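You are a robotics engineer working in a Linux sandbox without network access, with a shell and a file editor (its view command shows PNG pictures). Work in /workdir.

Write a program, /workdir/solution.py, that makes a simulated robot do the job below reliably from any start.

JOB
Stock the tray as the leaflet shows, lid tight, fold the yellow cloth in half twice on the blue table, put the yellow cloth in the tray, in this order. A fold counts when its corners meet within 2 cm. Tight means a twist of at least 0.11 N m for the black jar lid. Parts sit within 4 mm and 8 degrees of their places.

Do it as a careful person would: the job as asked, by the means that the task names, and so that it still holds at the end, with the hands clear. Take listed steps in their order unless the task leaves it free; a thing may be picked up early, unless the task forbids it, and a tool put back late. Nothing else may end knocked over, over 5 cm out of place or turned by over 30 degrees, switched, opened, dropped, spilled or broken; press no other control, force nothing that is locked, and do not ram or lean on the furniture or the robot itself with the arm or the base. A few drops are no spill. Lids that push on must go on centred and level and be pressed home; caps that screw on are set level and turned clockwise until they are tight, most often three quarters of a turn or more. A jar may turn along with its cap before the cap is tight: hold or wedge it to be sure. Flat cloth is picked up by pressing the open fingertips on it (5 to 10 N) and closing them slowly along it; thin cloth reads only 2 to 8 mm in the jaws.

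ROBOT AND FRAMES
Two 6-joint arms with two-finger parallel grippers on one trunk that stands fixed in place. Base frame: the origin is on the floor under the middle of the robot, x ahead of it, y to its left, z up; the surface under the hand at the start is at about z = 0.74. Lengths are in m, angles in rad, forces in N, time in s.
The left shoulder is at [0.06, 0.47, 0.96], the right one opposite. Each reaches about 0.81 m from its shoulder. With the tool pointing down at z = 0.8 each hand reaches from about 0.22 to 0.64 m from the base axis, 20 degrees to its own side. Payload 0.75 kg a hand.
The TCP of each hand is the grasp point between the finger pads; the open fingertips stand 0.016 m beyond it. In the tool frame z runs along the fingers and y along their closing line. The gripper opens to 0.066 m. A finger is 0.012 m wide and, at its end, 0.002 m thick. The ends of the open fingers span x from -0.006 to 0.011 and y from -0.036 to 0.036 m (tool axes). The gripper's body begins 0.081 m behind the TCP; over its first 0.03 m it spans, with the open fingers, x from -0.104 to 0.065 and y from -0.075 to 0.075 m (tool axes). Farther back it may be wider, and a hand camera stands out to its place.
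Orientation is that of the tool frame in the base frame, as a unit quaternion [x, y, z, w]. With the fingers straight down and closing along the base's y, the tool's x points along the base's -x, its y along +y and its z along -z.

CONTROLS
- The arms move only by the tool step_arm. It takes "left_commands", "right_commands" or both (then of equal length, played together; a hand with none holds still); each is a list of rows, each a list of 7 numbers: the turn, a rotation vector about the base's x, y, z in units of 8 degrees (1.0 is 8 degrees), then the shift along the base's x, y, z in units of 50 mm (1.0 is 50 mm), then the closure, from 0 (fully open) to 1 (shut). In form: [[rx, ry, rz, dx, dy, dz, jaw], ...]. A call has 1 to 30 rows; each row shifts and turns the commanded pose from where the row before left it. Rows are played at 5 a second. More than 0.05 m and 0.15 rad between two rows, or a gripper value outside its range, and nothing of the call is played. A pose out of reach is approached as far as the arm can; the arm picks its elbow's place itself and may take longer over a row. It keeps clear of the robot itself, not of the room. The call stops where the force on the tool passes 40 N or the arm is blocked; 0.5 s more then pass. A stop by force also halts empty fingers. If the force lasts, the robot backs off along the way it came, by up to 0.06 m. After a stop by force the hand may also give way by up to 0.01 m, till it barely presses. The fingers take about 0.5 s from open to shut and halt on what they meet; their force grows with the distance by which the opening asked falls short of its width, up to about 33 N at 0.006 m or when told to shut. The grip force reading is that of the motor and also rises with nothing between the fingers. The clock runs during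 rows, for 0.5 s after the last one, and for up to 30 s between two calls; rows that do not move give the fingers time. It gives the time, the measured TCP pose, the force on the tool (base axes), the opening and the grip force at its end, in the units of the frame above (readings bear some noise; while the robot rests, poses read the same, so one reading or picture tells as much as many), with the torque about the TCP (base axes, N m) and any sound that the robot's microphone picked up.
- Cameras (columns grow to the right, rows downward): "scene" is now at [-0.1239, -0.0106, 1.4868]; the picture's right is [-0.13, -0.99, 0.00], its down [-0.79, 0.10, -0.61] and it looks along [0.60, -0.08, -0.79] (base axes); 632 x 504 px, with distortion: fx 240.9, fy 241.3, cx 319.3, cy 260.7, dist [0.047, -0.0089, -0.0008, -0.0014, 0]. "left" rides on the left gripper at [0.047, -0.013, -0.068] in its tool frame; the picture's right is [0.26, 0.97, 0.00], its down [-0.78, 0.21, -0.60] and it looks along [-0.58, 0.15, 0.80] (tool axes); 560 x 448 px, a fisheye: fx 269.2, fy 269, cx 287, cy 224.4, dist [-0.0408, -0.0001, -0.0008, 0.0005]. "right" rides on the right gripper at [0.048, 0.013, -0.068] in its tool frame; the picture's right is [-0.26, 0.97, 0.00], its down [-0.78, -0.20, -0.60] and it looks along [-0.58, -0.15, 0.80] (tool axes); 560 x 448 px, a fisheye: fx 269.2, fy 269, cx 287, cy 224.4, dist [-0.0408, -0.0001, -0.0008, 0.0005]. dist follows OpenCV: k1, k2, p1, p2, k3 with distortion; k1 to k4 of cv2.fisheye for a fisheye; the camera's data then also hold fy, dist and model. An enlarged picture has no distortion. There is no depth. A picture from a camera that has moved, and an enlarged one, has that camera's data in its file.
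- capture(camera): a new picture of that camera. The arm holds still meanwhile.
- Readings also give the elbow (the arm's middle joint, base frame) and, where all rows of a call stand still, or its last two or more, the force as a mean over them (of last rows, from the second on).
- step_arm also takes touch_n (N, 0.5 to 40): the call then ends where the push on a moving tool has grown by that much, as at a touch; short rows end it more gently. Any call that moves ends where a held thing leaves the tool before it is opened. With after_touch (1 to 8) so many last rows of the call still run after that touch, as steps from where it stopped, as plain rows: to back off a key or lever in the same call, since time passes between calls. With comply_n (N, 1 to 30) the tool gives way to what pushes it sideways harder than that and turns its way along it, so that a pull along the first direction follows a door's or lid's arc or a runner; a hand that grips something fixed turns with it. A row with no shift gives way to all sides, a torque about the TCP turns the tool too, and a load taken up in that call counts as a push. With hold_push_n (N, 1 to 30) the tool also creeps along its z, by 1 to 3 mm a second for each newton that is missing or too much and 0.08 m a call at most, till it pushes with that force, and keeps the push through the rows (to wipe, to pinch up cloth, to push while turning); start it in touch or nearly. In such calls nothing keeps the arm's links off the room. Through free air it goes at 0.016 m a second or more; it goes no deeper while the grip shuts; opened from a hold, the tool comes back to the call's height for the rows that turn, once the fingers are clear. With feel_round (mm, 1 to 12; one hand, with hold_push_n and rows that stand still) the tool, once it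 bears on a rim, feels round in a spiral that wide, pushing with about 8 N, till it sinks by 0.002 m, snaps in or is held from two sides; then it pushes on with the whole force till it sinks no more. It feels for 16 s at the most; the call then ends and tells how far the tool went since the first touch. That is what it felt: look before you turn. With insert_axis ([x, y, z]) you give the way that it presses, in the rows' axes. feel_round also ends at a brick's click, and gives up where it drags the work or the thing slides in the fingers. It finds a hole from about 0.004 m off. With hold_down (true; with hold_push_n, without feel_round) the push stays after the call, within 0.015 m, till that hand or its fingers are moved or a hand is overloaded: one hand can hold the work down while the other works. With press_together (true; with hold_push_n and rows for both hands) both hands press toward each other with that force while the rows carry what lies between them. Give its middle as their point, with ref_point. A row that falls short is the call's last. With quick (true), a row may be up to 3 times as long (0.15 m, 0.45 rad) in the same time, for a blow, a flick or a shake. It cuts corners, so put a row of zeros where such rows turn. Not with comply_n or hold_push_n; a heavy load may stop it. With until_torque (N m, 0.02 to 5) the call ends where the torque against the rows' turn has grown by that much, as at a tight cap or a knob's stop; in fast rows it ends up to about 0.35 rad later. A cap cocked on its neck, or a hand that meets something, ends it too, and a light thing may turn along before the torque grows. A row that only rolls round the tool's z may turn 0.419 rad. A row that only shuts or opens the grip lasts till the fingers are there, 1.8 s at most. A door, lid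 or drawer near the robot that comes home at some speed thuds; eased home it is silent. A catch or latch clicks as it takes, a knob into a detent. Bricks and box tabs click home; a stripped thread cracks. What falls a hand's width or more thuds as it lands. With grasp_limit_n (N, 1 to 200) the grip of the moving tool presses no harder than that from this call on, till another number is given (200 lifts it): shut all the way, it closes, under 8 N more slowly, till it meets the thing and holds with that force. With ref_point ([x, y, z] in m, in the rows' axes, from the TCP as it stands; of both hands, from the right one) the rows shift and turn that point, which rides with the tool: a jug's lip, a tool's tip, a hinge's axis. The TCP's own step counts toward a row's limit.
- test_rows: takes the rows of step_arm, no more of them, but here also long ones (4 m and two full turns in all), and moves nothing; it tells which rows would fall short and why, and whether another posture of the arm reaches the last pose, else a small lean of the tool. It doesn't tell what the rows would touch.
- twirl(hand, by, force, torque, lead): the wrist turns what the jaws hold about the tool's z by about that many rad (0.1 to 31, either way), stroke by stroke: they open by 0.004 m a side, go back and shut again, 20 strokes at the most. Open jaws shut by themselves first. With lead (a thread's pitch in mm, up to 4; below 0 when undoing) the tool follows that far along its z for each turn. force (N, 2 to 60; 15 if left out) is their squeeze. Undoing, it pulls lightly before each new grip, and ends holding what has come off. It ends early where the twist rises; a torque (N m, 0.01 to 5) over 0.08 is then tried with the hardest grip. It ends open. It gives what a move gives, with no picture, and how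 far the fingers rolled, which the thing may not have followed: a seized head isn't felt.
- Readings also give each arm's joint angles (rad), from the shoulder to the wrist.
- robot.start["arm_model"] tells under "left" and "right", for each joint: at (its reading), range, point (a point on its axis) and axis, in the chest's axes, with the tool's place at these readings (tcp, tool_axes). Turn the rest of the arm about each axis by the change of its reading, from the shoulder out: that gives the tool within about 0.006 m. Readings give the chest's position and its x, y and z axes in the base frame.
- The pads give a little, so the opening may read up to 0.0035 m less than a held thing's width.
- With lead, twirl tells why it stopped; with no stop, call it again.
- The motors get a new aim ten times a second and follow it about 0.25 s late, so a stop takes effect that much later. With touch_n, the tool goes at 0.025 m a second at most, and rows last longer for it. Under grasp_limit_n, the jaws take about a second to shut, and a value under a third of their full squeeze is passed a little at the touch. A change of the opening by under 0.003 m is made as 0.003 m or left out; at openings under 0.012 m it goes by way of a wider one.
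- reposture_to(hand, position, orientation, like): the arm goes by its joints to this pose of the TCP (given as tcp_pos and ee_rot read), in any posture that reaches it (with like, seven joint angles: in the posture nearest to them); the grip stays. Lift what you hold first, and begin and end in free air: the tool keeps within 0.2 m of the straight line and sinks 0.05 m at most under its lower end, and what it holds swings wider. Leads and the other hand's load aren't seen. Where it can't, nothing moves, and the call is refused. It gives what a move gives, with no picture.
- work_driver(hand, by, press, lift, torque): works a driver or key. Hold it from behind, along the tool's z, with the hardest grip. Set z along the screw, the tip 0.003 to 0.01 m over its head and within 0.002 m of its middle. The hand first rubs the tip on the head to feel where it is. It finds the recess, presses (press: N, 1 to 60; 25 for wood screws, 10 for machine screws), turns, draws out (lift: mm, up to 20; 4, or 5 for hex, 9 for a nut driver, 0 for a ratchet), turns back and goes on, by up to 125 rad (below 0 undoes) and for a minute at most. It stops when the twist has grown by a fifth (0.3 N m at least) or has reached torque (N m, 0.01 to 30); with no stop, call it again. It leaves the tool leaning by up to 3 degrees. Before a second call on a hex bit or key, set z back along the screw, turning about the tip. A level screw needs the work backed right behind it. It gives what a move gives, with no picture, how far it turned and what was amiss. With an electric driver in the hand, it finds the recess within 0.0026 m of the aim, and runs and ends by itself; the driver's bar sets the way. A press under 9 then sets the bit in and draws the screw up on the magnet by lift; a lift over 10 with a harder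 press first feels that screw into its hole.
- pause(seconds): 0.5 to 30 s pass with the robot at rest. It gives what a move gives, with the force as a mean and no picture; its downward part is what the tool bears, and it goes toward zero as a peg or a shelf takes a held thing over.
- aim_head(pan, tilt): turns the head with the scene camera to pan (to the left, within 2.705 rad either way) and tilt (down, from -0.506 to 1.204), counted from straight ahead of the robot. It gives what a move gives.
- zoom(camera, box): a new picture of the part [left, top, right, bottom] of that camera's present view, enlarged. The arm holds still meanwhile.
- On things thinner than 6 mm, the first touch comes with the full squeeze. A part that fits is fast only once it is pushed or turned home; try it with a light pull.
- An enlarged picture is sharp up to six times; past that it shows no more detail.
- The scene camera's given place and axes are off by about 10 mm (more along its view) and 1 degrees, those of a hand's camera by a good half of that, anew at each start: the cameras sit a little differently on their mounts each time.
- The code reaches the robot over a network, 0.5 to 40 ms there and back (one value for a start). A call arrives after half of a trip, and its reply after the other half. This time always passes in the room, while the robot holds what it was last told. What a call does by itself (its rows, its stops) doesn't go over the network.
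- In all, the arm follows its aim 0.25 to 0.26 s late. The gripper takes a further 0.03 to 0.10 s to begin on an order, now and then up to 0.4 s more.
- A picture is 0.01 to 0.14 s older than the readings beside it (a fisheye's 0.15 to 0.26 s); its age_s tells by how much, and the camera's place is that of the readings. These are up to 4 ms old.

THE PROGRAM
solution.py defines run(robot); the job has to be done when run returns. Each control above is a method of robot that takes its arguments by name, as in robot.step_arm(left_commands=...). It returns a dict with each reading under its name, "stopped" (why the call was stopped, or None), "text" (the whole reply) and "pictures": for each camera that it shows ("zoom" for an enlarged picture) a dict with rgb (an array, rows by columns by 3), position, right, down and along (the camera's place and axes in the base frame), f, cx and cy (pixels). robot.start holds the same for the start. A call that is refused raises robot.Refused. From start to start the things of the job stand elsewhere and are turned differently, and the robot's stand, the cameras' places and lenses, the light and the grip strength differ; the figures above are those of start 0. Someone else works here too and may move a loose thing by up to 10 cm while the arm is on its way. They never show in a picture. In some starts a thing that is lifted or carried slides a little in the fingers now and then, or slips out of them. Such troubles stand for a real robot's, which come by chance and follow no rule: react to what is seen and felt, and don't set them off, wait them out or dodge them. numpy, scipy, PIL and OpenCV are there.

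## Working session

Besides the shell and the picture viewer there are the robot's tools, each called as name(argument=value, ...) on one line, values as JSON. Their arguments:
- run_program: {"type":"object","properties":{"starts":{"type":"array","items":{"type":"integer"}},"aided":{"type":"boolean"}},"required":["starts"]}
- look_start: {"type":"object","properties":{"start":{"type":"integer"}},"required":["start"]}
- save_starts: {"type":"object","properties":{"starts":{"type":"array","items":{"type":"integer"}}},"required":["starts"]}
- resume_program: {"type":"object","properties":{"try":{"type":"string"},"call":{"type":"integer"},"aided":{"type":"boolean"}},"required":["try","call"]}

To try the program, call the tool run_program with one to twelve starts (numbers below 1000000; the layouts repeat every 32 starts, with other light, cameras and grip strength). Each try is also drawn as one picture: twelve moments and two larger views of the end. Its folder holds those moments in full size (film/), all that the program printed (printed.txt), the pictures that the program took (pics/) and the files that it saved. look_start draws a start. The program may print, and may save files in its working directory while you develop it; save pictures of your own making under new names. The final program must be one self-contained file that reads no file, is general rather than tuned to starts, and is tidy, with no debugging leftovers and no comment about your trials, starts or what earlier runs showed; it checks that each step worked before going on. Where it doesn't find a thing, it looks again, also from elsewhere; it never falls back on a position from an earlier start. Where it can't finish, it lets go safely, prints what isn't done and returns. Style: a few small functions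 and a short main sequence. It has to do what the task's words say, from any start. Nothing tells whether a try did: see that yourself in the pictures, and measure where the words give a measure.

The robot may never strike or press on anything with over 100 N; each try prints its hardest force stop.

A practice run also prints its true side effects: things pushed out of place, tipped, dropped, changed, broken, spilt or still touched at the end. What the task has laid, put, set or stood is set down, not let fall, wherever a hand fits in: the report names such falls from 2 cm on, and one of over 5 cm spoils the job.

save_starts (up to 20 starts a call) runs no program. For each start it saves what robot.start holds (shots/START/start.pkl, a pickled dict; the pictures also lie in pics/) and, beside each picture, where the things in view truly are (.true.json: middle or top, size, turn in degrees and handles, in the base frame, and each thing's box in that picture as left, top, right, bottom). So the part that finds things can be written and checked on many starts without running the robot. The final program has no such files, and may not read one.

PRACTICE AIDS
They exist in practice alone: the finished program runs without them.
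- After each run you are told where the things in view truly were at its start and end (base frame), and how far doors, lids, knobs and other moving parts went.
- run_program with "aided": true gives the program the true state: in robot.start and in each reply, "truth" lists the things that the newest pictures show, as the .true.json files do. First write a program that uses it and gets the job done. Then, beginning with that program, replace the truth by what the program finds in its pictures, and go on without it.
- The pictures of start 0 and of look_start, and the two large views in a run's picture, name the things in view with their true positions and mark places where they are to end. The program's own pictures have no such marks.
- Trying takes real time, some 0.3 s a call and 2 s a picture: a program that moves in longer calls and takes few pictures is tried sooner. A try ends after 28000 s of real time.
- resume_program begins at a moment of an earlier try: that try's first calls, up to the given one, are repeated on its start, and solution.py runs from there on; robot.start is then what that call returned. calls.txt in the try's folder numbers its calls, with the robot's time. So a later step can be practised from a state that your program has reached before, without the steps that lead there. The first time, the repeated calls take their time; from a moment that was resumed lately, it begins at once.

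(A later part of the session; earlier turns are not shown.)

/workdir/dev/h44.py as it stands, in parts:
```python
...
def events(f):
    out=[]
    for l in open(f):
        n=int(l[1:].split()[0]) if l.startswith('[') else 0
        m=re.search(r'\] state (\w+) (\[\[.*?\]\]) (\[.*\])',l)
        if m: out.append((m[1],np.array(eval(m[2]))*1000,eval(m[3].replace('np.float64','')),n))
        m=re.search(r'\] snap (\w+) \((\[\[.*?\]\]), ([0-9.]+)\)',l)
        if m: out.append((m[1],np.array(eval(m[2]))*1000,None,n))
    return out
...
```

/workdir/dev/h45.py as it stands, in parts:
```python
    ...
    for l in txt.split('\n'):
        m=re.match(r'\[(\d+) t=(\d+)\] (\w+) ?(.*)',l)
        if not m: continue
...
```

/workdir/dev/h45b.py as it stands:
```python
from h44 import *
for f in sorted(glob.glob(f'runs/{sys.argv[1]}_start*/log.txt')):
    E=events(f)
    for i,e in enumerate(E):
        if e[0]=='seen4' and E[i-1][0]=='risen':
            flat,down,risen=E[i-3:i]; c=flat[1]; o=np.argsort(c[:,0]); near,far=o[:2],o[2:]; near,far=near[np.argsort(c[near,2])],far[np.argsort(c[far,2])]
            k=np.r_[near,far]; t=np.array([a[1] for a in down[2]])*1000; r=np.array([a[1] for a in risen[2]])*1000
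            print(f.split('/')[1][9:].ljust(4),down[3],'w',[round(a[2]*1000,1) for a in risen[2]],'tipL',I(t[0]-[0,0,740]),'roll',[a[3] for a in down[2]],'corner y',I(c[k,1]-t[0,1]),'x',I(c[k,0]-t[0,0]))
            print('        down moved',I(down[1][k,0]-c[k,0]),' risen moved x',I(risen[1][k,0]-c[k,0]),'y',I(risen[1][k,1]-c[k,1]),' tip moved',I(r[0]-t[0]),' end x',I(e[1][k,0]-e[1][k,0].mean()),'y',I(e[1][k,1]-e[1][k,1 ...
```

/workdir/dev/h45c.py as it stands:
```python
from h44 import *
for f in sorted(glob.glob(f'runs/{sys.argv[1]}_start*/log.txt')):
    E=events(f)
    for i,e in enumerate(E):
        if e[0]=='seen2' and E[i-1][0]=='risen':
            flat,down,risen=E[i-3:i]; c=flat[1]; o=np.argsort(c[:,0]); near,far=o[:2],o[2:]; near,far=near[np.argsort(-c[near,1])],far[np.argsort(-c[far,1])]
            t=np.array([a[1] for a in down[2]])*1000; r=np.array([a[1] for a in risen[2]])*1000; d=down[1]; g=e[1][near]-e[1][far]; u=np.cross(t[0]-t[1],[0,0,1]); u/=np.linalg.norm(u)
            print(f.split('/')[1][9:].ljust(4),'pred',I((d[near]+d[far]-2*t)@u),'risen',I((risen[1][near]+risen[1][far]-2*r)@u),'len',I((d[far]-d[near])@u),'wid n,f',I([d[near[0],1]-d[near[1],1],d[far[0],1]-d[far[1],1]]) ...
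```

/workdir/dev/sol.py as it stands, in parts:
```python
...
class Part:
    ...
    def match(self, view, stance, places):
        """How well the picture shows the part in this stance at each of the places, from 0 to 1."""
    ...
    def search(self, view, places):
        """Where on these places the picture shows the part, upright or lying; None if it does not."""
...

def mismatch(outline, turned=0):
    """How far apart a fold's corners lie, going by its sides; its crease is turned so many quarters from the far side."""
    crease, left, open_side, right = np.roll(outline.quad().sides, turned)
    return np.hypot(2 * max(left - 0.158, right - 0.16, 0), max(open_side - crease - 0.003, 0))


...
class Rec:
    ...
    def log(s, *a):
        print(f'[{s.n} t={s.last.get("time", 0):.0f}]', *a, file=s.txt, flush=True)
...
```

run_program(starts=[194,196,200,202,27,28,29,30,118,87,133,82], aided=true)

```text
start 194: the program ran to its end; ended at 660 s after 398 calls; force stops 0; side effects: trial lid on the floor; trial stick on the floor; trial spray on the floor; trial roller broken; compress cloth is still touched; picture: runs/047_start194/film.png
truly, at the start (base frame, m): white tester jar middle [0.544, 0.084, 0.766], turned 114.0 degrees; tester spray middle [0.508, 0.185, 0.779], turned 75.0 degrees; orange roll-on middle [0.28, 0.043, 0.775], turned -27.0 degrees; massage stick middle [0.412, -0.047, 0.749], turned -74.0 degrees; black jar lid middle [0.459, 0.07, 0.747], turned -119.0 degrees; yellow cloth middle [0.57, 0.298, 0.758], its own corners [[0.517, 0.238, 0.741], [0.494, 0.38, 0.742], [0.631, 0.268, 0.755], [0.627, 0.163, 0.741]], 28% lying open; blue table top [0.546, 0.018, 0.74], turned 90.0 degrees; tray top [0.416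, -0.282, 0.746], turned -90.0 degrees; red coupling middle [0.516, 0.572, 0.748], turned 90.0 degrees; yellow plug middle [0.624, 0.573, 0.746], turned 90.0 degrees; wooden tray middle [0.45, -0.282, 0.755], turned -90.0 degrees; blue coupling middle [0.461, 0.672, 0.748], turned 90.0 degrees
truly, at the end (base frame, m): orange roll-on middle [-8.454, 3.447, -59.965], turned -17.0 degrees; massage stick middle [0.192, -0.185, 0.033], turned -92.0 degrees; yellow cloth middle [0.497, 0.063, 0.747], its own corners [[0.385, 0.036, 0.746], [0.55, 0.207, 0.75], [0.333, 0.1, 0.741], [0.537, -0.116, 0.741]], 52% lying open; blue table top [0.546, 0.018, 0.74], turned 90.0 degrees; tray top [0.416, -0.282, 0.746], turned -90.0 degrees; spray carton middle [0.346, -0.56, 0.756], turned -6.0 degrees; soap middle [0.461, -0.56, 0.75], turned -6.0 degrees; red coupling middle [0.516, 0.572, 0.748], turned 90.0 degrees; wooden tray middle [0.45, -0.282, 0.755], turned -90.0 degrees; tray leaflet middle [0.746, -0.186, 0.873], turned -91.0 degrees; balm tin middle [0.551, -0.565, 0.749], turned -90.0 degrees; gift box inner wall middle [0.446, -0.673, 0.741], turned to -0.0 degrees (shut 90.0, open 0.0); gift box right front ear middle [0.325, -0.726, 0.741], turned to -0.0 degrees (shut 90.0, open 0.0); gift box wall top middle [0.446, -0.7, 0.741], turned to -0.0 degrees (shut 90.0, open 0.0); nozzle stand middle [0.776, 0.57, 0.853], turned -90.0 degrees
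truly, parts that move: gift box inner wall turns from 90 (shut) to 0 (open) degrees: -0 at the start, -0 to -0 on the way, -0 at the end; gift box right front ear turns from 90 (shut) to 0 (open) degrees: -0 at the start, -0 to -0 on the way, -0 at the end; gift box wall top turns from 90 (shut) to 0 (open) degrees: -0 at the start, -0 to -0 on the way, -0 at the end; gift box front wall turns from 90 (shut) to 0 (open) degrees: -0 at the start, -0 to -0 on the way, -0 at the end
practice time is up

start 196: the program ran to its end; ended at 621 s after 370 calls; force stops 0; side effects: trial jar on the floor; trial lid on the floor; trial stick on the floor; trial spray on the floor; trial roller on the floor; picture: runs/047_start196/film.png
truly, at the start (base frame, m): white tester jar middle [0.551, -0.107, 0.766], turned 162.0 degrees; tester spray middle [0.302, 0.171, 0.779], turned -117.0 degrees; orange roll-on middle [0.328, 0.053, 0.775], turned 97.0 degrees; massage stick middle [0.358, -0.083, 0.749], turned -127.0 degrees; black jar lid middle [0.455, 0.05, 0.747], turned 119.0 degrees; yellow cloth middle [0.563, 0.325, 0.756], its own corners [[0.498, 0.278, 0.741], [0.511, 0.428, 0.742], [0.619, 0.298, 0.756], [0.587, 0.2, 0.741]], 31% lying open; blue table top [0.546, 0.018, 0.74], turned 90.0 degrees; tray top [0.416, -0.282, 0.746], turned -90.0 degrees; wooden tray middle [0.45, -0.282, 0.755], turned -90.0 degrees; tray leaflet middle [0.732, -0.202, 0.873], turned -90.0 degrees
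truly, at the end (base frame, m): white tester jar middle [-0.192, -0.591, 0.022], turned -41.0 degrees; black jar lid middle [0.146, 0.211, 0.007], turned 138.0 degrees; yellow cloth middle [0.41, -0.275, 0.75], its own corners [[0.479, -0.189, 0.747], [0.482, -0.214, 0.751], [0.471, -0.186, 0.758], [0.474, -0.188, 0.751]], 26% lying open; blue table top [0.546, 0.018, 0.74], turned 90.0 degrees; tray top [0.416, -0.282, 0.746], turned -90.0 degrees; spray carton middle [0.346, -0.56, 0.756], turned -6.0 degrees; soap middle [0.461, -0.56, 0.75], turned -6.0 degrees; wooden tray middle [0.45, -0.282, 0.755], turned -90.0 degrees; red coupling middle [0.516, 0.572, 0.748], turned 90.0 degrees; balm tin middle [0.551, -0.565, 0.749], turned -90.0 degrees; gift box inner wall middle [0.446, -0.673, 0.741], turned to -0.0 degrees (shut 90.0, open 0.0); blue coupling middle [0.461, 0.672, 0.748], turned 90.0 degrees; gift box right front ear middle [0.326, -0.726, 0.741], turned to -0.0 degrees (shut 90.0, open 0.0); gift box wall top middle [0.446, -0.7, 0.741], turned to -0.0 degrees (shut 90.0, open 0.0); gift box front wall middle [0.446, -0.727, 0.741], turned to -0.0 degrees (shut 90.0, open 0.0)
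truly, parts that move: gift box inner wall turns from 90 (shut) to 0 (open) degrees: -0 at the start, -0 to -0 on the way, -0 at the end; gift box right front ear turns from 90 (shut) to 0 (open) degrees: -0 at the start, -0 to -0 on the way, -0 at the end; gift box wall top turns from 90 (shut) to 0 (open) degrees: -0 at the start, -0 to -0 on the way, -0 at the end; gift box front wall turns from 90 (shut) to 0 (open) degrees: -0 at the start, -0 to -0 on the way, -0 at the end

start 200: the program ran to its end; ended at 667 s after 440 calls; force stops 0; side effects: trial jar on the floor; trial lid on the floor; trial spray on the floor; trial roller broken; picture: runs/047_start200/film.png
truly, at the start (base frame, m): white tester jar middle [0.502, 0.214, 0.766], turned 130.0 degrees; tester spray middle [0.611, 0.081, 0.779], turned 102.0 degrees; orange roll-on middle [0.343, 0.042, 0.775], turned -9.0 degrees; massage stick middle [0.431, 0.026, 0.749], turned -119.0 degrees; black jar lid middle [0.538, 0.003, 0.747], turned -108.0 degrees; yellow cloth middle [0.587, 0.379, 0.758], its own corners [[0.549, 0.308, 0.741], [0.5, 0.455, 0.741], [0.642, 0.381, 0.771], [0.644, 0.257, 0.741]], 30% lying open; blue table top [0.596, 0.068, 0.74], turned 90.0 degrees; tray top [0.466, -0.232, 0.746], turned -90.0 degrees; wooden tray middle [0.5, -0.232, 0.755], turned -90.0 degrees
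truly, at the end (base frame, m): white tester jar middle [0.251, 0.149, 0.029], turned 129.0 degrees; tester spray middle [0.331, 0.112, 0.015], turned 64.0 degrees; massage stick middle [0.244, 0.151, 0.063], turned -119.0 degrees; yellow cloth middle [0.41, 0.027, 0.751], its own corners [[0.375, -0.068, 0.756], [0.493, -0.025, 0.766], [0.403, -0.05, 0.753], [0.358, 0.209, 0.765]], 32% lying open; blue table top [0.596, 0.068, 0.74], turned 90.0 degrees; tray top [0.466, -0.232, 0.746], turned -90.0 degrees; spray carton middle [0.396, -0.51, 0.756], turned -6.0 degrees; soap middle [0.511, -0.51, 0.75], turned -6.0 degrees; gift box right front ear middle [0.376, -0.676, 0.741], turned to -0.0 degrees (shut 90.0, open 0.0); gift box inner wall middle [0.496, -0.623, 0.741], turned to -0.0 degrees (shut 90.0, open 0.0); gift box wall top middle [0.496, -0.65, 0.741], turned to -0.0 degrees (shut 90.0, open 0.0); balm tin middle [0.601, -0.515, 0.749], turned -90.0 degrees; gift box front wall middle [0.496, -0.677, 0.741], turned to -0.0 degrees (shut 90.0, open 0.0); red coupling middle [0.566, 0.622, 0.748], turned 90.0 degrees; wooden tray middle [0.5, -0.232, 0.755], turned -90.0 degrees
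truly, parts that move: gift box right front ear turns from 90 (shut) to 0 (open) degrees: -0 at the start, -0 to -0 on the way, -0 at the end; gift box inner wall turns from 90 (shut) to 0 (open) degrees: -0 at the start, -0 to -0 on the way, -0 at the end; gift box wall top turns from 90 (shut) to 0 (open) degrees: -0 at the start, -0 to -0 on the way, -0 at the end; gift box front wall turns from 90 (shut) to 0 (open) degrees: -0 at the start, -0 to -0 on the way, -0 at the end
practice time is up

start 202: the program ran to its end; ended at 701 s after 446 calls; force stops 3, the hardest at 40 N; side effects: trial jar on the floor; trial lid on the floor; trial stick on the floor; trial spray on the floor; trial roller broken; compress cloth is still touched; picture: runs/047_start202/film.png
truly, at the start (base frame, m): white tester jar middle [0.53, 0.081, 0.766], turned -144.0 degrees; tester spray middle [0.336, 0.063, 0.779], turned -10.0 degrees; orange roll-on middle [0.479, 0.159, 0.775], turned -95.0 degrees; massage stick middle [0.375, -0.119, 0.749], turned -88.0 degrees; black jar lid middle [0.42, 0.078, 0.747], turned 63.0 degrees; yellow cloth middle [0.557, 0.351, 0.758], its own corners [[0.497, 0.296, 0.741], [0.508, 0.428, 0.767], [0.593, 0.324, 0.776], [0.591, 0.229, 0.742]], 26% lying open; blue table top [0.546, 0.018, 0.74], turned 90.0 degrees; tray top [0.416, -0.282, 0.746], turned -90.0 degrees; red coupling middle [0.516, 0.572, 0.748], turned 90.0 degrees; wooden tray middle [0.45, -0.282, 0.755], turned -90.0 degrees; yellow plug middle [0.624, 0.573, 0.746], turned 90.0 degrees; blue coupling middle [0.461, 0.672, 0.748], turned 90.0 degrees; nozzle stand middle [0.776, 0.57, 0.853], turned -90.0 degrees; tray leaflet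 middle [0.73, -0.184, 0.873], turned -89.0 degrees
truly, at the end (base frame, m): white tester jar middle [0.014, 0.287, 0.022], turned -12.0 degrees; orange roll-on middle [-8.451, 3.447, -59.965], turned -104.0 degrees; yellow cloth middle [0.47, 0.07, 0.745], its own corners [[0.554, 0.183, 0.759], [0.363, 0.248, 0.742], [0.29, -0.047, 0.741], [0.512, -0.098, 0.749]], 80% lying open; blue table top [0.546, 0.018, 0.74], turned 90.0 degrees; tray top [0.416, -0.282, 0.746], turned -90.0 degrees; spray carton middle [0.346, -0.56, 0.756], turned -6.0 degrees; soap middle [0.461, -0.56, 0.75], turned -6.0 degrees; tray leaflet middle [0.73, -0.184, 0.873], turned -89.0 degrees; wooden tray middle [0.45, -0.282, 0.755], turned -90.0 degrees; red coupling middle [0.516, 0.572, 0.748], turned 90.0 degrees; gift box inner wall middle [0.446, -0.673, 0.741], turned to -0.0 degrees (shut 90.0, open 0.0); balm tin middle [0.551, -0.565, 0.749], turned -90.0 degrees; gift box right front ear middle [0.326, -0.726, 0.741], turned to -0.0 degrees (shut 90.0, open 0.0); gift box wall top middle [0.446, -0.7, 0.741], turned to -0.0 degrees (shut 90.0, open 0.0); nozzle stand middle [0.776, 0.57, 0.853], turned -90.0 degrees
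truly, parts that move: gift box inner wall turns from 90 (shut) to 0 (open) degrees: -0 at the start, -0 to -0 on the way, -0 at the end; gift box right front ear turns from 90 (shut) to 0 (open) degrees: -0 at the start, -0 to -0 on the way, -0 at the end; gift box wall top turns from 90 (shut) to 0 (open) degrees: -0 at the start, -0 to -0 on the way, -0 at the end; gift box front wall turns from 90 (shut) to 0 (open) degrees: -0 at the start, -0 to -0 on the way, -0 at the end
Trouble('the cloth could not be carried')
practice time is up

start 27: the program ran to its end; ended at 670 s after 385 calls; force stops 0; side effects: trial jar on the floor; trial lid on the floor; trial stick on the floor; trial spray on the floor; trial roller broken; compress cloth is still touched; picture: runs/047_start27/film.png
truly, at the start (base frame, m): white tester jar middle [0.384, 0.052, 0.766], turned -50.0 degrees; tester spray middle [0.569, 0.072, 0.779], turned 177.0 degrees; orange roll-on middle [0.526, -0.001, 0.775], turned -77.0 degrees; massage stick middle [0.359, -0.033, 0.749], turned -114.0 degrees; black jar lid middle [0.302, 0.192, 0.747], turned -166.0 degrees; yellow cloth middle [0.563, 0.347, 0.759], its own corners [[0.53, 0.283, 0.741], [0.473, 0.414, 0.762], [0.609, 0.356, 0.784], [0.671, 0.239, 0.741]], 32% lying open; blue table top [0.546, 0.018, 0.74], turned 90.0 degrees; tray top [0.416, -0.282, 0.746], turned -90.0 degrees; wooden tray middle [0.45, -0.282, 0.755], turned -90.0 degrees; tray leaflet middle [0.745, -0.161, 0.873], turned -89.0 degrees
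truly, at the end (base frame, m): orange roll-on middle [-8.449, 3.463, -59.967], turned -41.0 degrees; massage stick middle [0.603, -0.278, 0.01], turned -106.0 degrees; black jar lid middle [0.581, 0.107, 0.007], turned -27.0 degrees; yellow cloth middle [0.489, 0.133, 0.754], its own corners [[0.379, 0.104, 0.75], [0.441, 0.166, 0.762], [0.506, 0.148, 0.75], [0.401, 0.017, 0.741]], 31% lying open; blue table top [0.546, 0.018, 0.74], turned 90.0 degrees; tray top [0.416, -0.282, 0.746], turned -90.0 degrees; spray carton middle [0.346, -0.56, 0.756], turned -6.0 degrees; red coupling middle [0.516, 0.572, 0.748], turned 90.0 degrees; yellow plug middle [0.624, 0.573, 0.746], turned 90.0 degrees; soap middle [0.461, -0.56, 0.75], turned -6.0 degrees; nozzle stand middle [0.776, 0.57, 0.853], turned -90.0 degrees; wooden tray middle [0.45, -0.282, 0.755], turned -90.0 degrees; balm tin middle [0.551, -0.565, 0.749], turned -90.0 degrees; gift box inner wall middle [0.446, -0.673, 0.741], turned to -0.0 degrees (shut 90.0, open 0.0); gift box right front ear middle [0.325, -0.726, 0.741], turned to -0.0 degrees (shut 90.0, open 0.0); gift box wall top middle [0.446, -0.7, 0.741], turned to -0.0 degrees (shut 90.0, open 0.0)
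truly, parts that move: gift box inner wall turns from 90 (shut) to 0 (open) degrees: -0 at the start, -0 to -0 on the way, -0 at the end; gift box right front ear turns from 90 (shut) to 0 (open) degrees: -0 at the start, -0 to -0 on the way, -0 at the end; gift box wall top turns from 90 (shut) to 0 (open) degrees: -0 at the start, -0 to -0 on the way, -0 at the end; gift box front wall turns from 90 (shut) to 0 (open) degrees: -0 at the start, -0 to -0 on the way, -0 at the end
practice time is up

start 28: the program ran to its end; ended at 686 s after 402 calls; force stops 2, the hardest at 40 N; side effects: trial lid on the floor; trial stick on the floor; trial spray on the floor; trial roller on the floor; picture: runs/047_start28/film.png
truly, at the start (base frame, m): white tester jar middle [0.449, -0.001, 0.766], turned -36.0 degrees; tester spray middle [0.545, 0.019, 0.779], turned -60.0 degrees; orange roll-on middle [0.346, 0.172, 0.775], turned 111.0 degrees; massage stick middle [0.352, -0.075, 0.749], turned -115.0 degrees; black jar lid middle [0.643, 0.101, 0.747], turned 75.0 degrees; yellow cloth middle [0.49, 0.308, 0.756], its own corners [[0.457, 0.234, 0.741], [0.393, 0.344, 0.767], [0.536, 0.298, 0.769], [0.586, 0.191, 0.741]], 31% lying open; blue table top [0.546, 0.018, 0.74], turned 90.0 degrees; tray top [0.416, -0.282, 0.746], turned -90.0 degrees; wooden tray middle [0.45, -0.282, 0.755], turned -90.0 degrees; tray leaflet middle [0.727, -0.185, 0.873], turned -92.0 degrees
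truly, at the end (base frame, m): white tester jar middle [0.066, -0.181, 0.072], turned -58.0 degrees; black jar lid middle [0.241, 0.082, 0.007], turned -42.0 degrees; yellow cloth middle [0.443, 0.047, 0.742], its own corners [[0.281, -0.104, 0.741], [0.299, 0.21, 0.741], [0.604, 0.195, 0.75], [0.58, -0.109, 0.753]], 97% lying open; blue table top [0.546, 0.018, 0.74], turned 90.0 degrees; tray top [0.416, -0.282, 0.746], turned -90.0 degrees; spray carton middle [0.346, -0.56, 0.756], turned -6.0 degrees; soap middle [0.461, -0.56, 0.75], turned -6.0 degrees; wooden tray middle [0.45, -0.282, 0.755], turned -90.0 degrees; red coupling middle [0.516, 0.572, 0.748], turned 90.0 degrees; gift box inner wall middle [0.446, -0.673, 0.741], turned to -0.0 degrees (shut 90.0, open 0.0); balm tin middle [0.551, -0.565, 0.749], turned -90.0 degrees; blue coupling middle [0.461, 0.672, 0.748], turned 90.0 degrees; gift box right front ear middle [0.325, -0.726, 0.741], turned to -0.0 degrees (shut 90.0, open 0.0); gift box wall top middle [0.446, -0.7, 0.741], turned to -0.0 degrees (shut 90.0, open 0.0)
truly, parts that move: gift box inner wall turns from 90 (shut) to 0 (open) degrees: -0 at the start, -0 to -0 on the way, -0 at the end; gift box right front ear turns from 90 (shut) to 0 (open) degrees: -0 at the start, -0 to -0 on the way, -0 at the end; gift box wall top turns from 90 (shut) to 0 (open) degrees: -0 at the start, -0 to -0 on the way, -0 at the end; gift box front wall turns from 90 (shut) to 0 (open) degrees: -0 at the start, -0 to -0 on the way, -0 at the end
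practice time is up

start 29: the program ran to its end; ended at 667 s after 395 calls; force stops 0; side effects: trial jar on the floor; trial lid on the floor; trial stick on the floor; trial spray on the floor; trial roller on the floor; picture: runs/047_start29/film.png
truly, at the start (base frame, m): white tester jar middle [0.489, -0.107, 0.766], turned -71.0 degrees; tester spray middle [0.487, 0.057, 0.779], turned 71.0 degrees; orange roll-on middle [0.604, 0.045, 0.775], turned -89.0 degrees; massage stick middle [0.384, -0.12, 0.749], turned -73.0 degrees; black jar lid middle [0.325, 0.052, 0.747], turned -62.0 degrees; yellow cloth middle [0.567, 0.266, 0.757], its own corners [[0.554, 0.187, 0.741], [0.49, 0.304, 0.766], [0.61, 0.26, 0.773], [0.685, 0.167, 0.741]], 29% lying open; blue table top [0.546, 0.018, 0.74], turned 90.0 degrees; tray top [0.416, -0.282, 0.746], turned -90.0 degrees; wooden tray middle [0.45, -0.282, 0.755], turned -90.0 degrees
truly, at the end (base frame, m): orange roll-on middle [-0.02, 0.302, 0.01], turned 120.0 degrees; yellow cloth middle [0.405, -0.279, 0.75], its own corners [[0.467, -0.194, 0.751], [0.482, -0.202, 0.748], [0.485, -0.203, 0.753], [0.471, -0.203, 0.751]], 26% lying open; blue table top [0.546, 0.018, 0.74], turned 90.0 degrees; tray top [0.416, -0.282, 0.746], turned -90.0 degrees; spray carton middle [0.346, -0.56, 0.756], turned -6.0 degrees; soap middle [0.461, -0.56, 0.75], turned -6.0 degrees; wooden tray middle [0.45, -0.282, 0.755], turned -90.0 degrees; red coupling middle [0.516, 0.572, 0.748], turned 90.0 degrees; balm tin middle [0.551, -0.565, 0.749], turned -90.0 degrees; gift box inner wall middle [0.446, -0.673, 0.741], turned to -0.0 degrees (shut 90.0, open 0.0); blue coupling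 middle [0.461, 0.672, 0.748], turned 90.0 degrees; gift box right front ear middle [0.325, -0.726, 0.741], turned to -0.0 degrees (shut 90.0, open 0.0); gift box wall top middle [0.446, -0.7, 0.741], turned to -0.0 degrees (shut 90.0, open 0.0); gift box front wall middle [0.446, -0.728, 0.741], turned to -0.0 degrees (shut 90.0, open 0.0)
truly, parts that move: gift box inner wall turns from 90 (shut) to 0 (open) degrees: -0 at the start, -0 to -0 on the way, -0 at the end; gift box right front ear turns from 90 (shut) to 0 (open) degrees: -0 at the start, -0 to -0 on the way, -0 at the end; gift box wall top turns from 90 (shut) to 0 (open) degrees: -0 at the start, -0 to -0 on the way, -0 at the end; gift box front wall turns from 90 (shut) to 0 (open) degrees: -0 at the start, -0 to -0 on the way, -0 at the end

start 30: the program ran to its end; ended at 662 s after 389 calls; force stops 0; side effects: trial jar on the floor; trial lid on the floor; trial spray on the floor; trial roller broken; compress cloth is still touched; picture: runs/047_start30/film.png
truly, at the start (base frame, m): white tester jar middle [0.561, 0.021, 0.766], turned 1.0 degrees; tester spray middle [0.514, -0.098, 0.779], turned -96.0 degrees; orange roll-on middle [0.291, 0.155, 0.775], turned -163.0 degrees; massage stick middle [0.395, -0.104, 0.749], turned -65.0 degrees; black jar lid middle [0.448, 0.041, 0.747], turned -157.0 degrees; yellow cloth middle [0.503, 0.327, 0.757], its own corners [[0.486, 0.253, 0.741], [0.395, 0.379, 0.747], [0.551, 0.339, 0.757], [0.619, 0.23, 0.742]], 31% lying open; blue table top [0.546, 0.018, 0.74], turned 90.0 degrees; tray top [0.416, -0.282, 0.746], turned -90.0 degrees; wooden tray middle [0.45, -0.282, 0.755], turned -90.0 degrees
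truly, at the end (base frame, m): orange roll-on middle [-8.45, 3.45, -59.965], turned -160.0 degrees; massage stick middle [0.17, -0.151, 0.054], turned -129.0 degrees; yellow cloth middle [0.496, 0.091, 0.746], its own corners [[0.505, 0.249, 0.767], [0.348, 0.039, 0.741], [0.518, -0.116, 0.741], [0.385, 0.164, 0.743]], 50% lying open; blue table top [0.546, 0.018, 0.74], turned 90.0 degrees; tray top [0.416, -0.282, 0.746], turned -90.0 degrees; spray carton middle [0.346, -0.56, 0.756], turned -6.0 degrees; red coupling middle [0.516, 0.572, 0.748], turned 90.0 degrees; soap middle [0.461, -0.56, 0.75], turned -6.0 degrees; wooden tray middle [0.45, -0.282, 0.755], turned -90.0 degrees; nozzle stand middle [0.776, 0.57, 0.853], turned -90.0 degrees; gift box inner wall middle [0.446, -0.673, 0.741], turned to -0.0 degrees (shut 90.0, open 0.0); balm tin middle [0.551, -0.565, 0.749], turned -90.0 degrees; gift box right front ear middle [0.325, -0.726, 0.741], turned to -0.0 degrees (shut 90.0, open 0.0); gift box wall top middle [0.446, -0.7, 0.741], turned to -0.0 degrees (shut 90.0, open 0.0)
truly, parts that move: gift box inner wall turns from 90 (shut) to 0 (open) degrees: -0 at the start, -0 to -0 on the way, -0 at the end; gift box right front ear turns from 90 (shut) to 0 (open) degrees: -0 at the start, -0 to -0 on the way, -0 at the end; gift box wall top turns from 90 (shut) to 0 (open) degrees: -0 at the start, -0 to -0 on the way, -0 at the end; gift box front wall turns from 90 (shut) to 0 (open) degrees: -0 at the start, -0 to -0 on the way, -0 at the end
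practice time is up

start 118: the program ran to its end; ended at 686 s after 437 calls; force stops 0; side effects: trial jar on the floor; trial lid on the floor; trial stick on the floor; trial spray on the floor; trial roller broken; compress cloth is still touched; picture: runs/047_start118/film.png
truly, at the start (base frame, m): white tester jar middle [0.499, 0.01, 0.766], turned -136.0 degrees; tester spray middle [0.444, 0.144, 0.779], turned 176.0 degrees; orange roll-on middle [0.545, 0.153, 0.775], turned -170.0 degrees; massage stick middle [0.436, -0.09, 0.749], turned -56.0 degrees; black jar lid middle [0.576, -0.104, 0.747], turned -17.0 degrees; yellow cloth middle [0.602, 0.344, 0.757], its own corners [[0.551, 0.284, 0.741], [0.54, 0.451, 0.746], [0.644, 0.321, 0.76], [0.657, 0.205, 0.741]], 30% lying open; blue table top [0.596, 0.018, 0.74], turned 90.0 degrees; tray top [0.466, -0.282, 0.746], turned -90.0 degrees; wooden tray middle [0.5, -0.282, 0.755], turned -90.0 degrees
truly, at the end (base frame, m): white tester jar middle [0.195, 0.304, 0.022], turned -153.0 degrees; tester spray middle [0.307, 0.212, 0.015], turned 137.0 degrees; orange roll-on middle [-8.396, 3.443, -59.966], turned -169.0 degrees; massage stick middle [0.183, -0.199, 0.01], turned 121.0 degrees; black jar lid middle [0.155, -0.173, 0.007], turned -16.0 degrees; yellow cloth middle [0.529, 0.045, 0.747], its own corners [[0.433, -0.104, 0.749], [0.546, -0.086, 0.743], [0.49, 0.183, 0.743], [0.465, 0.208, 0.741]], 49% lying open; blue table top [0.596, 0.018, 0.74], turned 90.0 degrees; tray top [0.466, -0.282, 0.746], turned -90.0 degrees; spray carton middle [0.396, -0.56, 0.756], turned -6.0 degrees; soap middle [0.511, -0.56, 0.75], turned -6.0 degrees;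 red coupling middle [0.566, 0.572, 0.748], turned 90.0 degrees; tray leaflet middle [0.791, -0.207, 0.873], turned -91.0 degrees; wooden tray middle [0.5, -0.282, 0.755], turned -90.0 degrees; gift box right front ear middle [0.376, -0.726, 0.741], turned to -0.0 degrees (shut 90.0, open 0.0); gift box inner wall middle [0.496, -0.673, 0.741], turned to -0.0 degrees (shut 90.0, open 0.0)
truly, parts that move: gift box right front ear turns from 90 (shut) to 0 (open) degrees: -0 at the start, -0 to -0 on the way, -0 at the end; gift box inner wall turns from 90 (shut) to 0 (open) degrees: -0 at the start, -0 to -0 on the way, -0 at the end; gift box wall top turns from 90 (shut) to 0 (open) degrees: -0 at the start, -0 to -0 on the way, -0 at the end; gift box front wall turns from 90 (shut) to 0 (open) degrees: -0 at the start, -0 to -0 on the way, -0 at the end
practice time is up

start 87: the program ran to its end; ended at 650 s after 410 calls; force stops 0; side effects: trial jar on the floor; trial lid on the floor; trial stick on the floor; trial roller broken; compress cloth is still touched; picture: runs/047_start87/film.png
truly, at the start (base frame, m): white tester jar middle [0.608, 0.054, 0.766], turned 172.0 degrees; tester spray middle [0.499, 0.106, 0.779], turned -46.0 degrees; orange roll-on middle [0.521, -0.084, 0.775], turned -91.0 degrees; massage stick middle [0.438, -0.044, 0.749], turned -82.0 degrees; black jar lid middle [0.399, 0.058, 0.747], turned -150.0 degrees; yellow cloth middle [0.521, 0.32, 0.757], its own corners [[0.477, 0.246, 0.741], [0.449, 0.397, 0.742], [0.565, 0.298, 0.772], [0.585, 0.22, 0.741]], 27% lying open; blue table top [0.596, 0.068, 0.74], turned 90.0 degrees; tray top [0.466, -0.232, 0.746], turned -90.0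 degrees; wooden tray middle [0.5, -0.232, 0.755], turned -90.0 degrees
truly, at the end (base frame, m): white tester jar middle [0.281, 0.493, 0.022], turned -106.0 degrees; orange roll-on middle [-8.398, 3.502, -59.966], turned -91.0 degrees; massage stick middle [0.198, -0.11, 0.01], turned -50.0 degrees; black jar lid middle [0.252, 0.151, 0.007], turned -150.0 degrees; yellow cloth middle [0.53, 0.163, 0.754], its own corners [[0.589, 0.294, 0.771], [0.493, 0.063, 0.741], [0.551, 0.116, 0.743], [0.508, 0.043, 0.764]], 23% lying open; blue table top [0.596, 0.068, 0.74], turned 90.0 degrees; tray top [0.466, -0.232, 0.746], turned -90.0 degrees; spray carton middle [0.396, -0.51, 0.756], turned -6.0 degrees; red coupling middle [0.566, 0.622, 0.748], turned 90.0 degrees; tray leaflet middle [0.785, -0.034, 0.873], turned -86.0 degrees; soap middle [0.511, -0.51, 0.75], turned -6.0 degrees; gift box right front ear middle [0.376, -0.676, 0.741], turned to -0.0 degrees (shut 90.0, open 0.0); nozzle stand middle [0.826, 0.62, 0.853], turned -90.0 degrees; gift box inner wall middle [0.496, -0.623, 0.741], turned to -0.0 degrees (shut 90.0, open 0.0); gift box wall top middle [0.496, -0.65, 0.741], turned to -0.0 degrees (shut 90.0, open 0.0); balm tin middle [0.601, -0.515, 0.749], turned -90.0 degrees
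truly, parts that move: gift box right front ear turns from 90 (shut) to 0 (open) degrees: -0 at the start, -0 to -0 on the way, -0 at the end; gift box inner wall turns from 90 (shut) to 0 (open) degrees: -0 at the start, -0 to -0 on the way, -0 at the end; gift box wall top turns from 90 (shut) to 0 (open) degrees: -0 at the start, -0 to -0 on the way, -0 at the end; gift box front wall turns from 90 (shut) to 0 (open) degrees: -0 at the start, -0 to -0 on the way, -0 at the end
Trouble('the folded cloth could not be picked up')
practice time is up

start 133: the program ran to its end; ended at 691 s after 414 calls; force stops 0; side effects: trial jar on the floor; trial lid on the floor; trial stick on the floor; trial spray on the floor; trial roller broken; picture: runs/047_start133/film.png
truly, at the start (base frame, m): white tester jar middle [0.507, 0.015, 0.766], turned 103.0 degrees; tester spray middle [0.508, 0.206, 0.779], turned -122.0 degrees; orange roll-on middle [0.418, -0.022, 0.775], turned 173.0 degrees; massage stick middle [0.405, 0.033, 0.749], turned -100.0 degrees; black jar lid middle [0.341, 0.144, 0.747], turned -74.0 degrees; yellow cloth middle [0.585, 0.425, 0.758], its own corners [[0.574, 0.35, 0.741], [0.493, 0.452, 0.766], [0.609, 0.419, 0.78], [0.707, 0.349, 0.742]], 26% lying open; blue table top [0.546, 0.118, 0.74], turned 90.0 degrees; tray top [0.416, -0.182, 0.746], turned -90.0 degrees; wooden tray middle [0.45, -0.182, 0.755], turned -90.0 degrees; tray leaflet middle [0.74, -0.117, 0.873], turned -90.0 degrees
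truly, at the end (base frame, m): white tester jar middle [-0.203, 0.289, 0.022], turned -57.0 degrees; orange roll-on middle [-8.447, 3.554, -59.965], turned 172.0 degrees; massage stick middle [-0.387, 0.468, 0.01], turned 87.0 degrees; yellow cloth middle [0.406, -0.175, 0.75], its own corners [[0.477, -0.095, 0.749], [0.468, -0.099, 0.754], [0.469, -0.084, 0.756], [0.462, -0.087, 0.756]], 26% lying open; blue table top [0.546, 0.118, 0.74], turned 90.0 degrees; tray top [0.416, -0.182, 0.746], turned -90.0 degrees; spray carton middle [0.346, -0.46, 0.756], turned -6.0 degrees; soap middle [0.461, -0.46, 0.75], turned -6.0 degrees; gift box right front ear middle [0.325, -0.626, 0.741], turned to -0.0 degrees (shut 90.0, open 0.0); gift box inner wall middle [0.446, -0.573, 0.741], turned to -0.0 degrees (shut 90.0, open 0.0); gift box wall top middle [0.446, -0.6, 0.741], turned to -0.0 degrees (shut 90.0, open 0.0); gift box front wall middle [0.446, -0.628, 0.741], turned to -0.0 degrees (shut 90.0, open 0.0); balm tin middle [0.551, -0.465, 0.749], turned -90.0 degrees; gift box right side middle [0.325, -0.723, 0.741], turned to 0.0 degrees (shut 90.0, open 0.0); gift box middle [0.446, -0.723, 0.741], turned -180.0 degrees; red coupling middle [0.516, 0.672, 0.748], turned 90.0 degrees
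truly, parts that move: gift box right front ear turns from 90 (shut) to 0 (open) degrees: -0 at the start, -0 to -0 on the way, -0 at the end; gift box inner wall turns from 90 (shut) to 0 (open) degrees: -0 at the start, -0 to -0 on the way, -0 at the end; gift box wall top turns from 90 (shut) to 0 (open) degrees: -0 at the start, -0 to -0 on the way, -0 at the end; gift box front wall turns from 90 (shut) to 0 (open) degrees: -0 at the start, -0 to -0 on the way, -0 at the end; gift box right side turns from 90 (shut) to 0 (open) degrees: 0 at the start, 0 to 0 on the way, 0 at the end

start 82: the program ran to its end; ended at 666 s after 392 calls; force stops 0; side effects: trial lid on the floor; trial stick on the floor; trial spray on the floor; trial roller broken; picture: runs/047_start82/film.png
truly, at the start (base frame, m): white tester jar middle [0.57, 0.025, 0.766], turned -174.0 degrees; tester spray middle [0.495, -0.16, 0.779], turned -116.0 degrees; orange roll-on middle [0.379, -0.088, 0.775], turned 86.0 degrees; massage stick middle [0.412, -0.151, 0.749], turned -123.0 degrees; black jar lid middle [0.521, -0.062, 0.747], turned -28.0 degrees; yellow cloth middle [0.515, 0.242, 0.757], its own corners [[0.45, 0.182, 0.741], [0.457, 0.339, 0.743], [0.566, 0.229, 0.756], [0.565, 0.132, 0.741]], 29% lying open; blue table top [0.546, -0.032, 0.74], turned 90.0 degrees; tray top [0.416, -0.332, 0.746], turned -90.0 degrees; wooden tray middle [0.45, -0.332, 0.755], turned -90.0 degrees
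truly, at the end (base frame, m): white tester jar middle [0.643, 0.031, 0.766], turned 179.0 degrees; tester spray middle [0.54, -0.383, 0.015], turned -124.0 degrees; orange roll-on middle [-8.453, 3.402, -59.965], turned 86.0 degrees; massage stick middle [0.246, -0.197, 0.01], turned 58.0 degrees; yellow cloth middle [0.445, 0.061, 0.742], its own corners [[0.298, 0.226, 0.753], [0.283, -0.078, 0.751], [0.595, -0.105, 0.746], [0.601, 0.199, 0.741]], 98% lying open; blue table top [0.546, -0.032, 0.74], turned 90.0 degrees; tray top [0.416, -0.332, 0.746], turned -90.0 degrees; spray carton middle [0.346, -0.61, 0.756], turned -6.0 degrees; wooden tray middle [0.45, -0.332, 0.755], turned -90.0 degrees; soap middle [0.461, -0.61, 0.75], turned -6.0 degrees; red coupling middle [0.516, 0.522, 0.748], turned 90.0 degrees; blue coupling middle [0.461, 0.622, 0.748], turned 90.0 degrees; balm tin middle [0.551, -0.615, 0.749], turned -90.0 degrees
truly, parts that move: gift box inner wall turns from 90 (shut) to 0 (open) degrees: -0 at the start, -0 to -0 on the way, -0 at the end; gift box wall top turns from 90 (shut) to 0 (open) degrees: -0 at the start, -0 to -0 on the way, -0 at the end
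practice time is up
```

```bash
cd /workdir; cat > dev/h47.py <<'E'
from h44 import *
import itertools
def worst(c,n):
    d3=sorted(np.linalg.norm(c[i]-c[j]) for i,j in itertools.combinations(range(4),2)); d2=sorted(np.linalg.norm((c[i]-c[j])[:2]) for i,j in itertools.combinations(range(4),2))
    return f'{d3[n]:.0f}/{d2[n]:.0f}'
for f in sorted(glob.glob(f'runs/{sys.argv[1]}_start*/log.txt')):
    out=[]; prev=None
    for l in open(f):
        m=re.match(r'\[(\d+) t=(\d+)\] (\w+) ?(.*)',l)
        if not m: continue
        n,t,k,r=m.groups()
        if k=='variant': out.append(re.search(r"'name': '(.*?)'",r)[1]+f' t{t}')
        if k=='quad' and r[0]=='1': out.append(f't{t} flaws'+re.findall(r'\[.*?\]',r)[1].replace('.','').replace('  ',' '))
        if k=='smooth': out.append('IRON'+r[:1]+('' if r[-2:]!=' 0' else 'x'))
        if k=='closed' and 'stopped' not in r: out.append('w'+'/'.join(f'{1000*float(w):.1f}' for w in re.findall(r"', ([0-9.]+)\)",r)))
        if k=='state':
            name=r.split()[0]; c=np.array(eval(re.search(r'\[\[.*?\]\]',r)[0]))*1000
            if name=='risen': out.append('>'+'/'.join(f'{1000*a[2]:.1f}' for a in eval(r[r.index(']] ')+3:].replace('np.float64',''))))
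            if name=='seen2' and prev=='risen': out.append('F1='+worst(c,1))
            if name=='seen4': out.append('F2='+worst(c,5))
            if name=='stow1': out.append('pinched='+worst(c,5))
            if name=='seen5': out.append(f't{t} TRAY='+worst(c,5))
            prev=name
        if k=='mismatch': out.append('est'+r.split()[0])
        if k=='trouble': out.append(r[:50])
    print(f.split('/')[1][9:].ljust(4),' '.join(out))
E
python3 dev/h47.py 047; python3 dev/h45b.py 047; python3 dev/h45c.py 047
```

```text
118  38-1 t114 t259 flaws[1 3 7 4] w2.0/1.8 >2.0/1.8 F1=12/11 est20 w2.8/3.6 >2.4/3.6 F2=25/25 est38 pinched=25/25 t457 TRAY=23/23 est11 t465 TRAY=23/23 w1.8 >39.6/1.8
133  42-1 t127 t445 flaws[ 0 10 4 12] t504 flaws[5 4 4 4] w2.2/2.2 >2.2/2.2 F1=6/5 est10 w7.6/7.6 >2.9/6.8 F2=18/17 est30 pinched=17/16 t691 TRAY=18/17 est8
194  38-0 t113 t265 flaws[ 5 3 11 1] w1.9/2.1 >1.9/2.1 F1=21/18 est17 w2.7/3.2 >2.7/2.9 F2=30/30 est46 pinched=31/31 t437 TRAY=24/24 est24 t445 TRAY=24/24 w1.9 >39.9/1.9
196  42-0 t118 t393 flaws[ 3 12 3 3] t451 flaws[2 4 6 1] w1.9/1.9 >1.9/1.9 F1=9/5 est16 w4.0/4.0 >3.2/3.7 F2=26/26 est18 pinched=26/26 t621 TRAY=31/30 est22
200  38-1 t107
202  42-1 t113 t258 flaws[0 3 6 4] w2.5/3.6 >2.3/2.1 F1=29/25 est30 w4.2/3.0 >3.6/3.0 F2=49/49 est50 pinched=48/48 t438 TRAY=46/46 est40 t445 TRAY=46/46 w2.1 >39.7/1.9 Trouble('the cloth could not be carried') ead(benc
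27   38-1 t122 t307 flaws[4 9 6 3] w2.0/2.3 >2.0/2.3 F1=21/17 est9 w2.3/3.1 w3.1/4.3 >3.1/3.5 F2=28/26 est43 pinched=28/26 t530 TRAY=26/20 est29 t539 TRAY=26/20 w3.5 >40.2/1.6
28   42-0 t120 t246 flaws[1 6 1 3] w2.6/2.4 >2.4/2.3 F1=8/7 est2 w3.0/3.8 >3.0/3.8 F2=36/36 est52 pinched=39/39 t420 TRAY=36/35 est37 t428 TRAY=36/35 w8.5 >40.0/6.6
29   38-0 t124 t277 flaws[ 6 6 31 4] IRON2 t444 flaws[ 3 11 4 1] w2.3/2.1 >2.3/2.1 F1=9/8 est3 w2.3/3.5 w3.0/8.0 >3.0/8.0 F2=22/21 est38 pinched=22/21 t667 TRAY=20/20 est4
30   42-1 t117 t249 flaws[ 3 3 5 12] t308 flaws[ 5 15 5 1] t363 flaws[1 4 2 3] w1.8/8.9 >1.8/8.7 F1=12/9 est6 w7.2/2.9 >7.0/2.9 F2=76/75 est89 pinched=81/80 t544 TRAY=75/74 est15 t552 TRAY=75/74 w3.3 >40.0/1.8
82   38-0 t117 t252 flaws[ 0 12 2 4] t310 flaws[3 6 4 3] w2.1/1.8 >2.1/1.8 F1=12/8 est3 w7.5/3.4 >7.3/3.1 F2=89/88 est60 pinched=91/91 t490 TRAY=82/81 est9 t498 TRAY=82/81 w4.2 >40.3/3.9
87   42-0 t131 t237 flaws[ 8 2 10 3] w2.3/2.1 >2.3/2.1 F1=14/13 est9 w7.4/7.2 >7.0/7.0 F2=224/224 est142 Trouble('the folded cloth could not be picked up')
118  226 w [2.4, 3.6] tipL [480,89,2] roll [-0.36, 0.73] corner y [22,20,24,29] x [-152,-162,154,158]
        down moved [2,2,0,0]   risen moved x [25,25,-37,-35] y [2,3,5,2]   tip moved [-3,-1,46]  end x [4,-12,4,4] y [10,9,-11,-8]
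133  381 w [2.9, 6.8] tipL [438,116,3] roll [-0.7, -0.28] corner y [20,14,31,34] x [-161,-158,152,152]
        down moved [2,2,0,0]   risen moved x [29,36,-28,-28] y [4,5,3,2]   tip moved [-1,-2,46]  end x [-8,3,-4,8] y [3,1,-8,4]
194  227 w [2.7, 2.9] tipL [430,102,2] roll [-0.47, 0.37] corner y [-2,12,36,39] x [-167,-154,142,154]
        down moved [2,2,0,0]   risen moved x [24,25,-36,-36] y [1,0,4,5]   tip moved [-3,-4,46]  end x [-18,1,11,7] y [-9,2,-2,8]
196  339 w [3.2, 3.7] tipL [422,90,2] roll [-0.3, 0.25] corner y [30,31,24,28] x [-152,-146,164,164]
        down moved [1,1,0,0]   risen moved x [27,38,-35,-35] y [-3,-4,8,6]  tip moved [-2,-2,45]  end x [-9,16,-5,-1] y [-3,3,-3,3]
202  223 w [3.6, 3.0] tipL [436,96,3] roll [-0.17, 0.01] corner y [32,8,25,18] x [-157,-163,147,159]
        down moved [2,1,1,0]   risen moved x [37,37,-29,-30] y [6,7,0,2]   tip moved [-2,-3,46]  end x [11,7,0,-18] y [22,2,-6,-17]
27   280 w [3.1, 3.5] tipL [424,95,2] roll [-0.02, 0.5] corner y [16,15,45,38] x [-149,-148,155,138]
        down moved [0,0,0,0]   risen moved x [29,35,-36,-37] y [8,12,2,1]  tip moved [-2,-3,50]  end x [-6,5,-9,10] y [0,13,-9,-3]
28   215 w [3.0, 3.8] tipL [430,95,1] roll [-0.34, 0.19] corner y [16,17,31,31] x [-161,-161,157,151]
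        down moved [1,1,0,0]   risen moved x [45,45,-23,-27] y [18,18,-13,-11]  tip moved [-2,-3,49]  end x [7,7,-16,1] y [11,12,-16,-7]
29   361 w [3.0, 8.0] tipL [432,98,2] roll [-0.13, 0.28] corner y [20,22,34,28] x [-157,-157,152,148]
        down moved [0,1,0,0]   risen moved x [44,46,-27,-36] y [12,12,3,3]  tip moved [3,-6,49]   end x [3,2,-9,5] y [5,9,-9,-6]
30   290 w [7.0, 2.9] tipL [432,93,1] roll [-0.27, 0.17] corner y [31,23,23,26] x [-157,-158,160,154]
        down moved [1,1,0,0]   risen moved x [42,41,-24,-26] y [15,14,-3,-1]  tip moved [3,-7,49]   end x [-12,19,-22,14] y [3,23,-40,13]
82   254 w [7.3, 3.1] tipL [431,92,3] roll [0.28, 0.26] corner y [22,20,28,26] x [-151,-160,154,156]
        down moved [2,3,0,0]   risen moved x [32,28,-18,-22] y [7,7,2,3]   tip moved [2,-3,47]   end x [27,-22,-21,15] y [38,-32,-36,32]
87   210 w [7.0, 7.0] tipL [482,94,2] roll [-0.12, 0.19] corner y [31,24,30,30] x [-147,-160,152,158]
        down moved [4,3,0,0]   risen moved x [31,20,-23,-26] y [8,6,-5,-4]  tip moved [0,-3,48]   end x [44,-41,-30,28] y [98,-110,-58,70]
118  pred [-6,-9]    risen [-3,-9]    len [309,304]  wid n,f [311,312]  top-bottom L [-5,4,4]       R [-3,11,-4]
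133  pred [-10,4]    risen [-6,2]     len [306,309]  wid n,f [313,307]  top-bottom L [-4,-1,2]      R [5,2,2]   
194  pred [-10,1]    risen [-7,-5]    len [306,309]  wid n,f [312,302]  top-bottom L [-3,12,14]     R [-12,14,9]
196  pred [6,5]      risen [9,10]     len [316,308]  wid n,f [310,312]  top-bottom L [-3,-1,4]      R [0,5,7]   
202  pred [-11,-9]   risen [-14,19]   len [317,305]  wid n,f [306,294]  top-bottom L [-8,-11,-1]    R [24,-7,14]
27   pred [11,4]     risen [8,12]     len [305,303]  wid n,f [306,304]  top-bottom L [4,-17,11]     R [5,-5,13] 
28   pred [-1,-1]    risen [-7,-2]    len [315,312]  wid n,f [315,316]  top-bottom L [-1,-7,4]      R [-1,-1,1] 
29   pred [6,-6]     risen [2,-6]     len [305,311]  wid n,f [314,308]  top-bottom L [7,-3,5]       R [-1,0,4]  
30   pred [-16,-1]   risen [-8,4]     len [314,314]  wid n,f [314,314]  top-bottom L [-4,-5,3]      R [9,-2,7]  
82   pred [-6,-1]    risen [-1,-5]    len [313,312]  wid n,f [314,304]  top-bottom L [0,2,12]       R [1,8,-3]  
87   pred [-16,-1]   risen [-14,-3]   len [308,315]  wid n,f [308,292]  top-bottom L [-3,7,10]      R [-6,12,-5]
```

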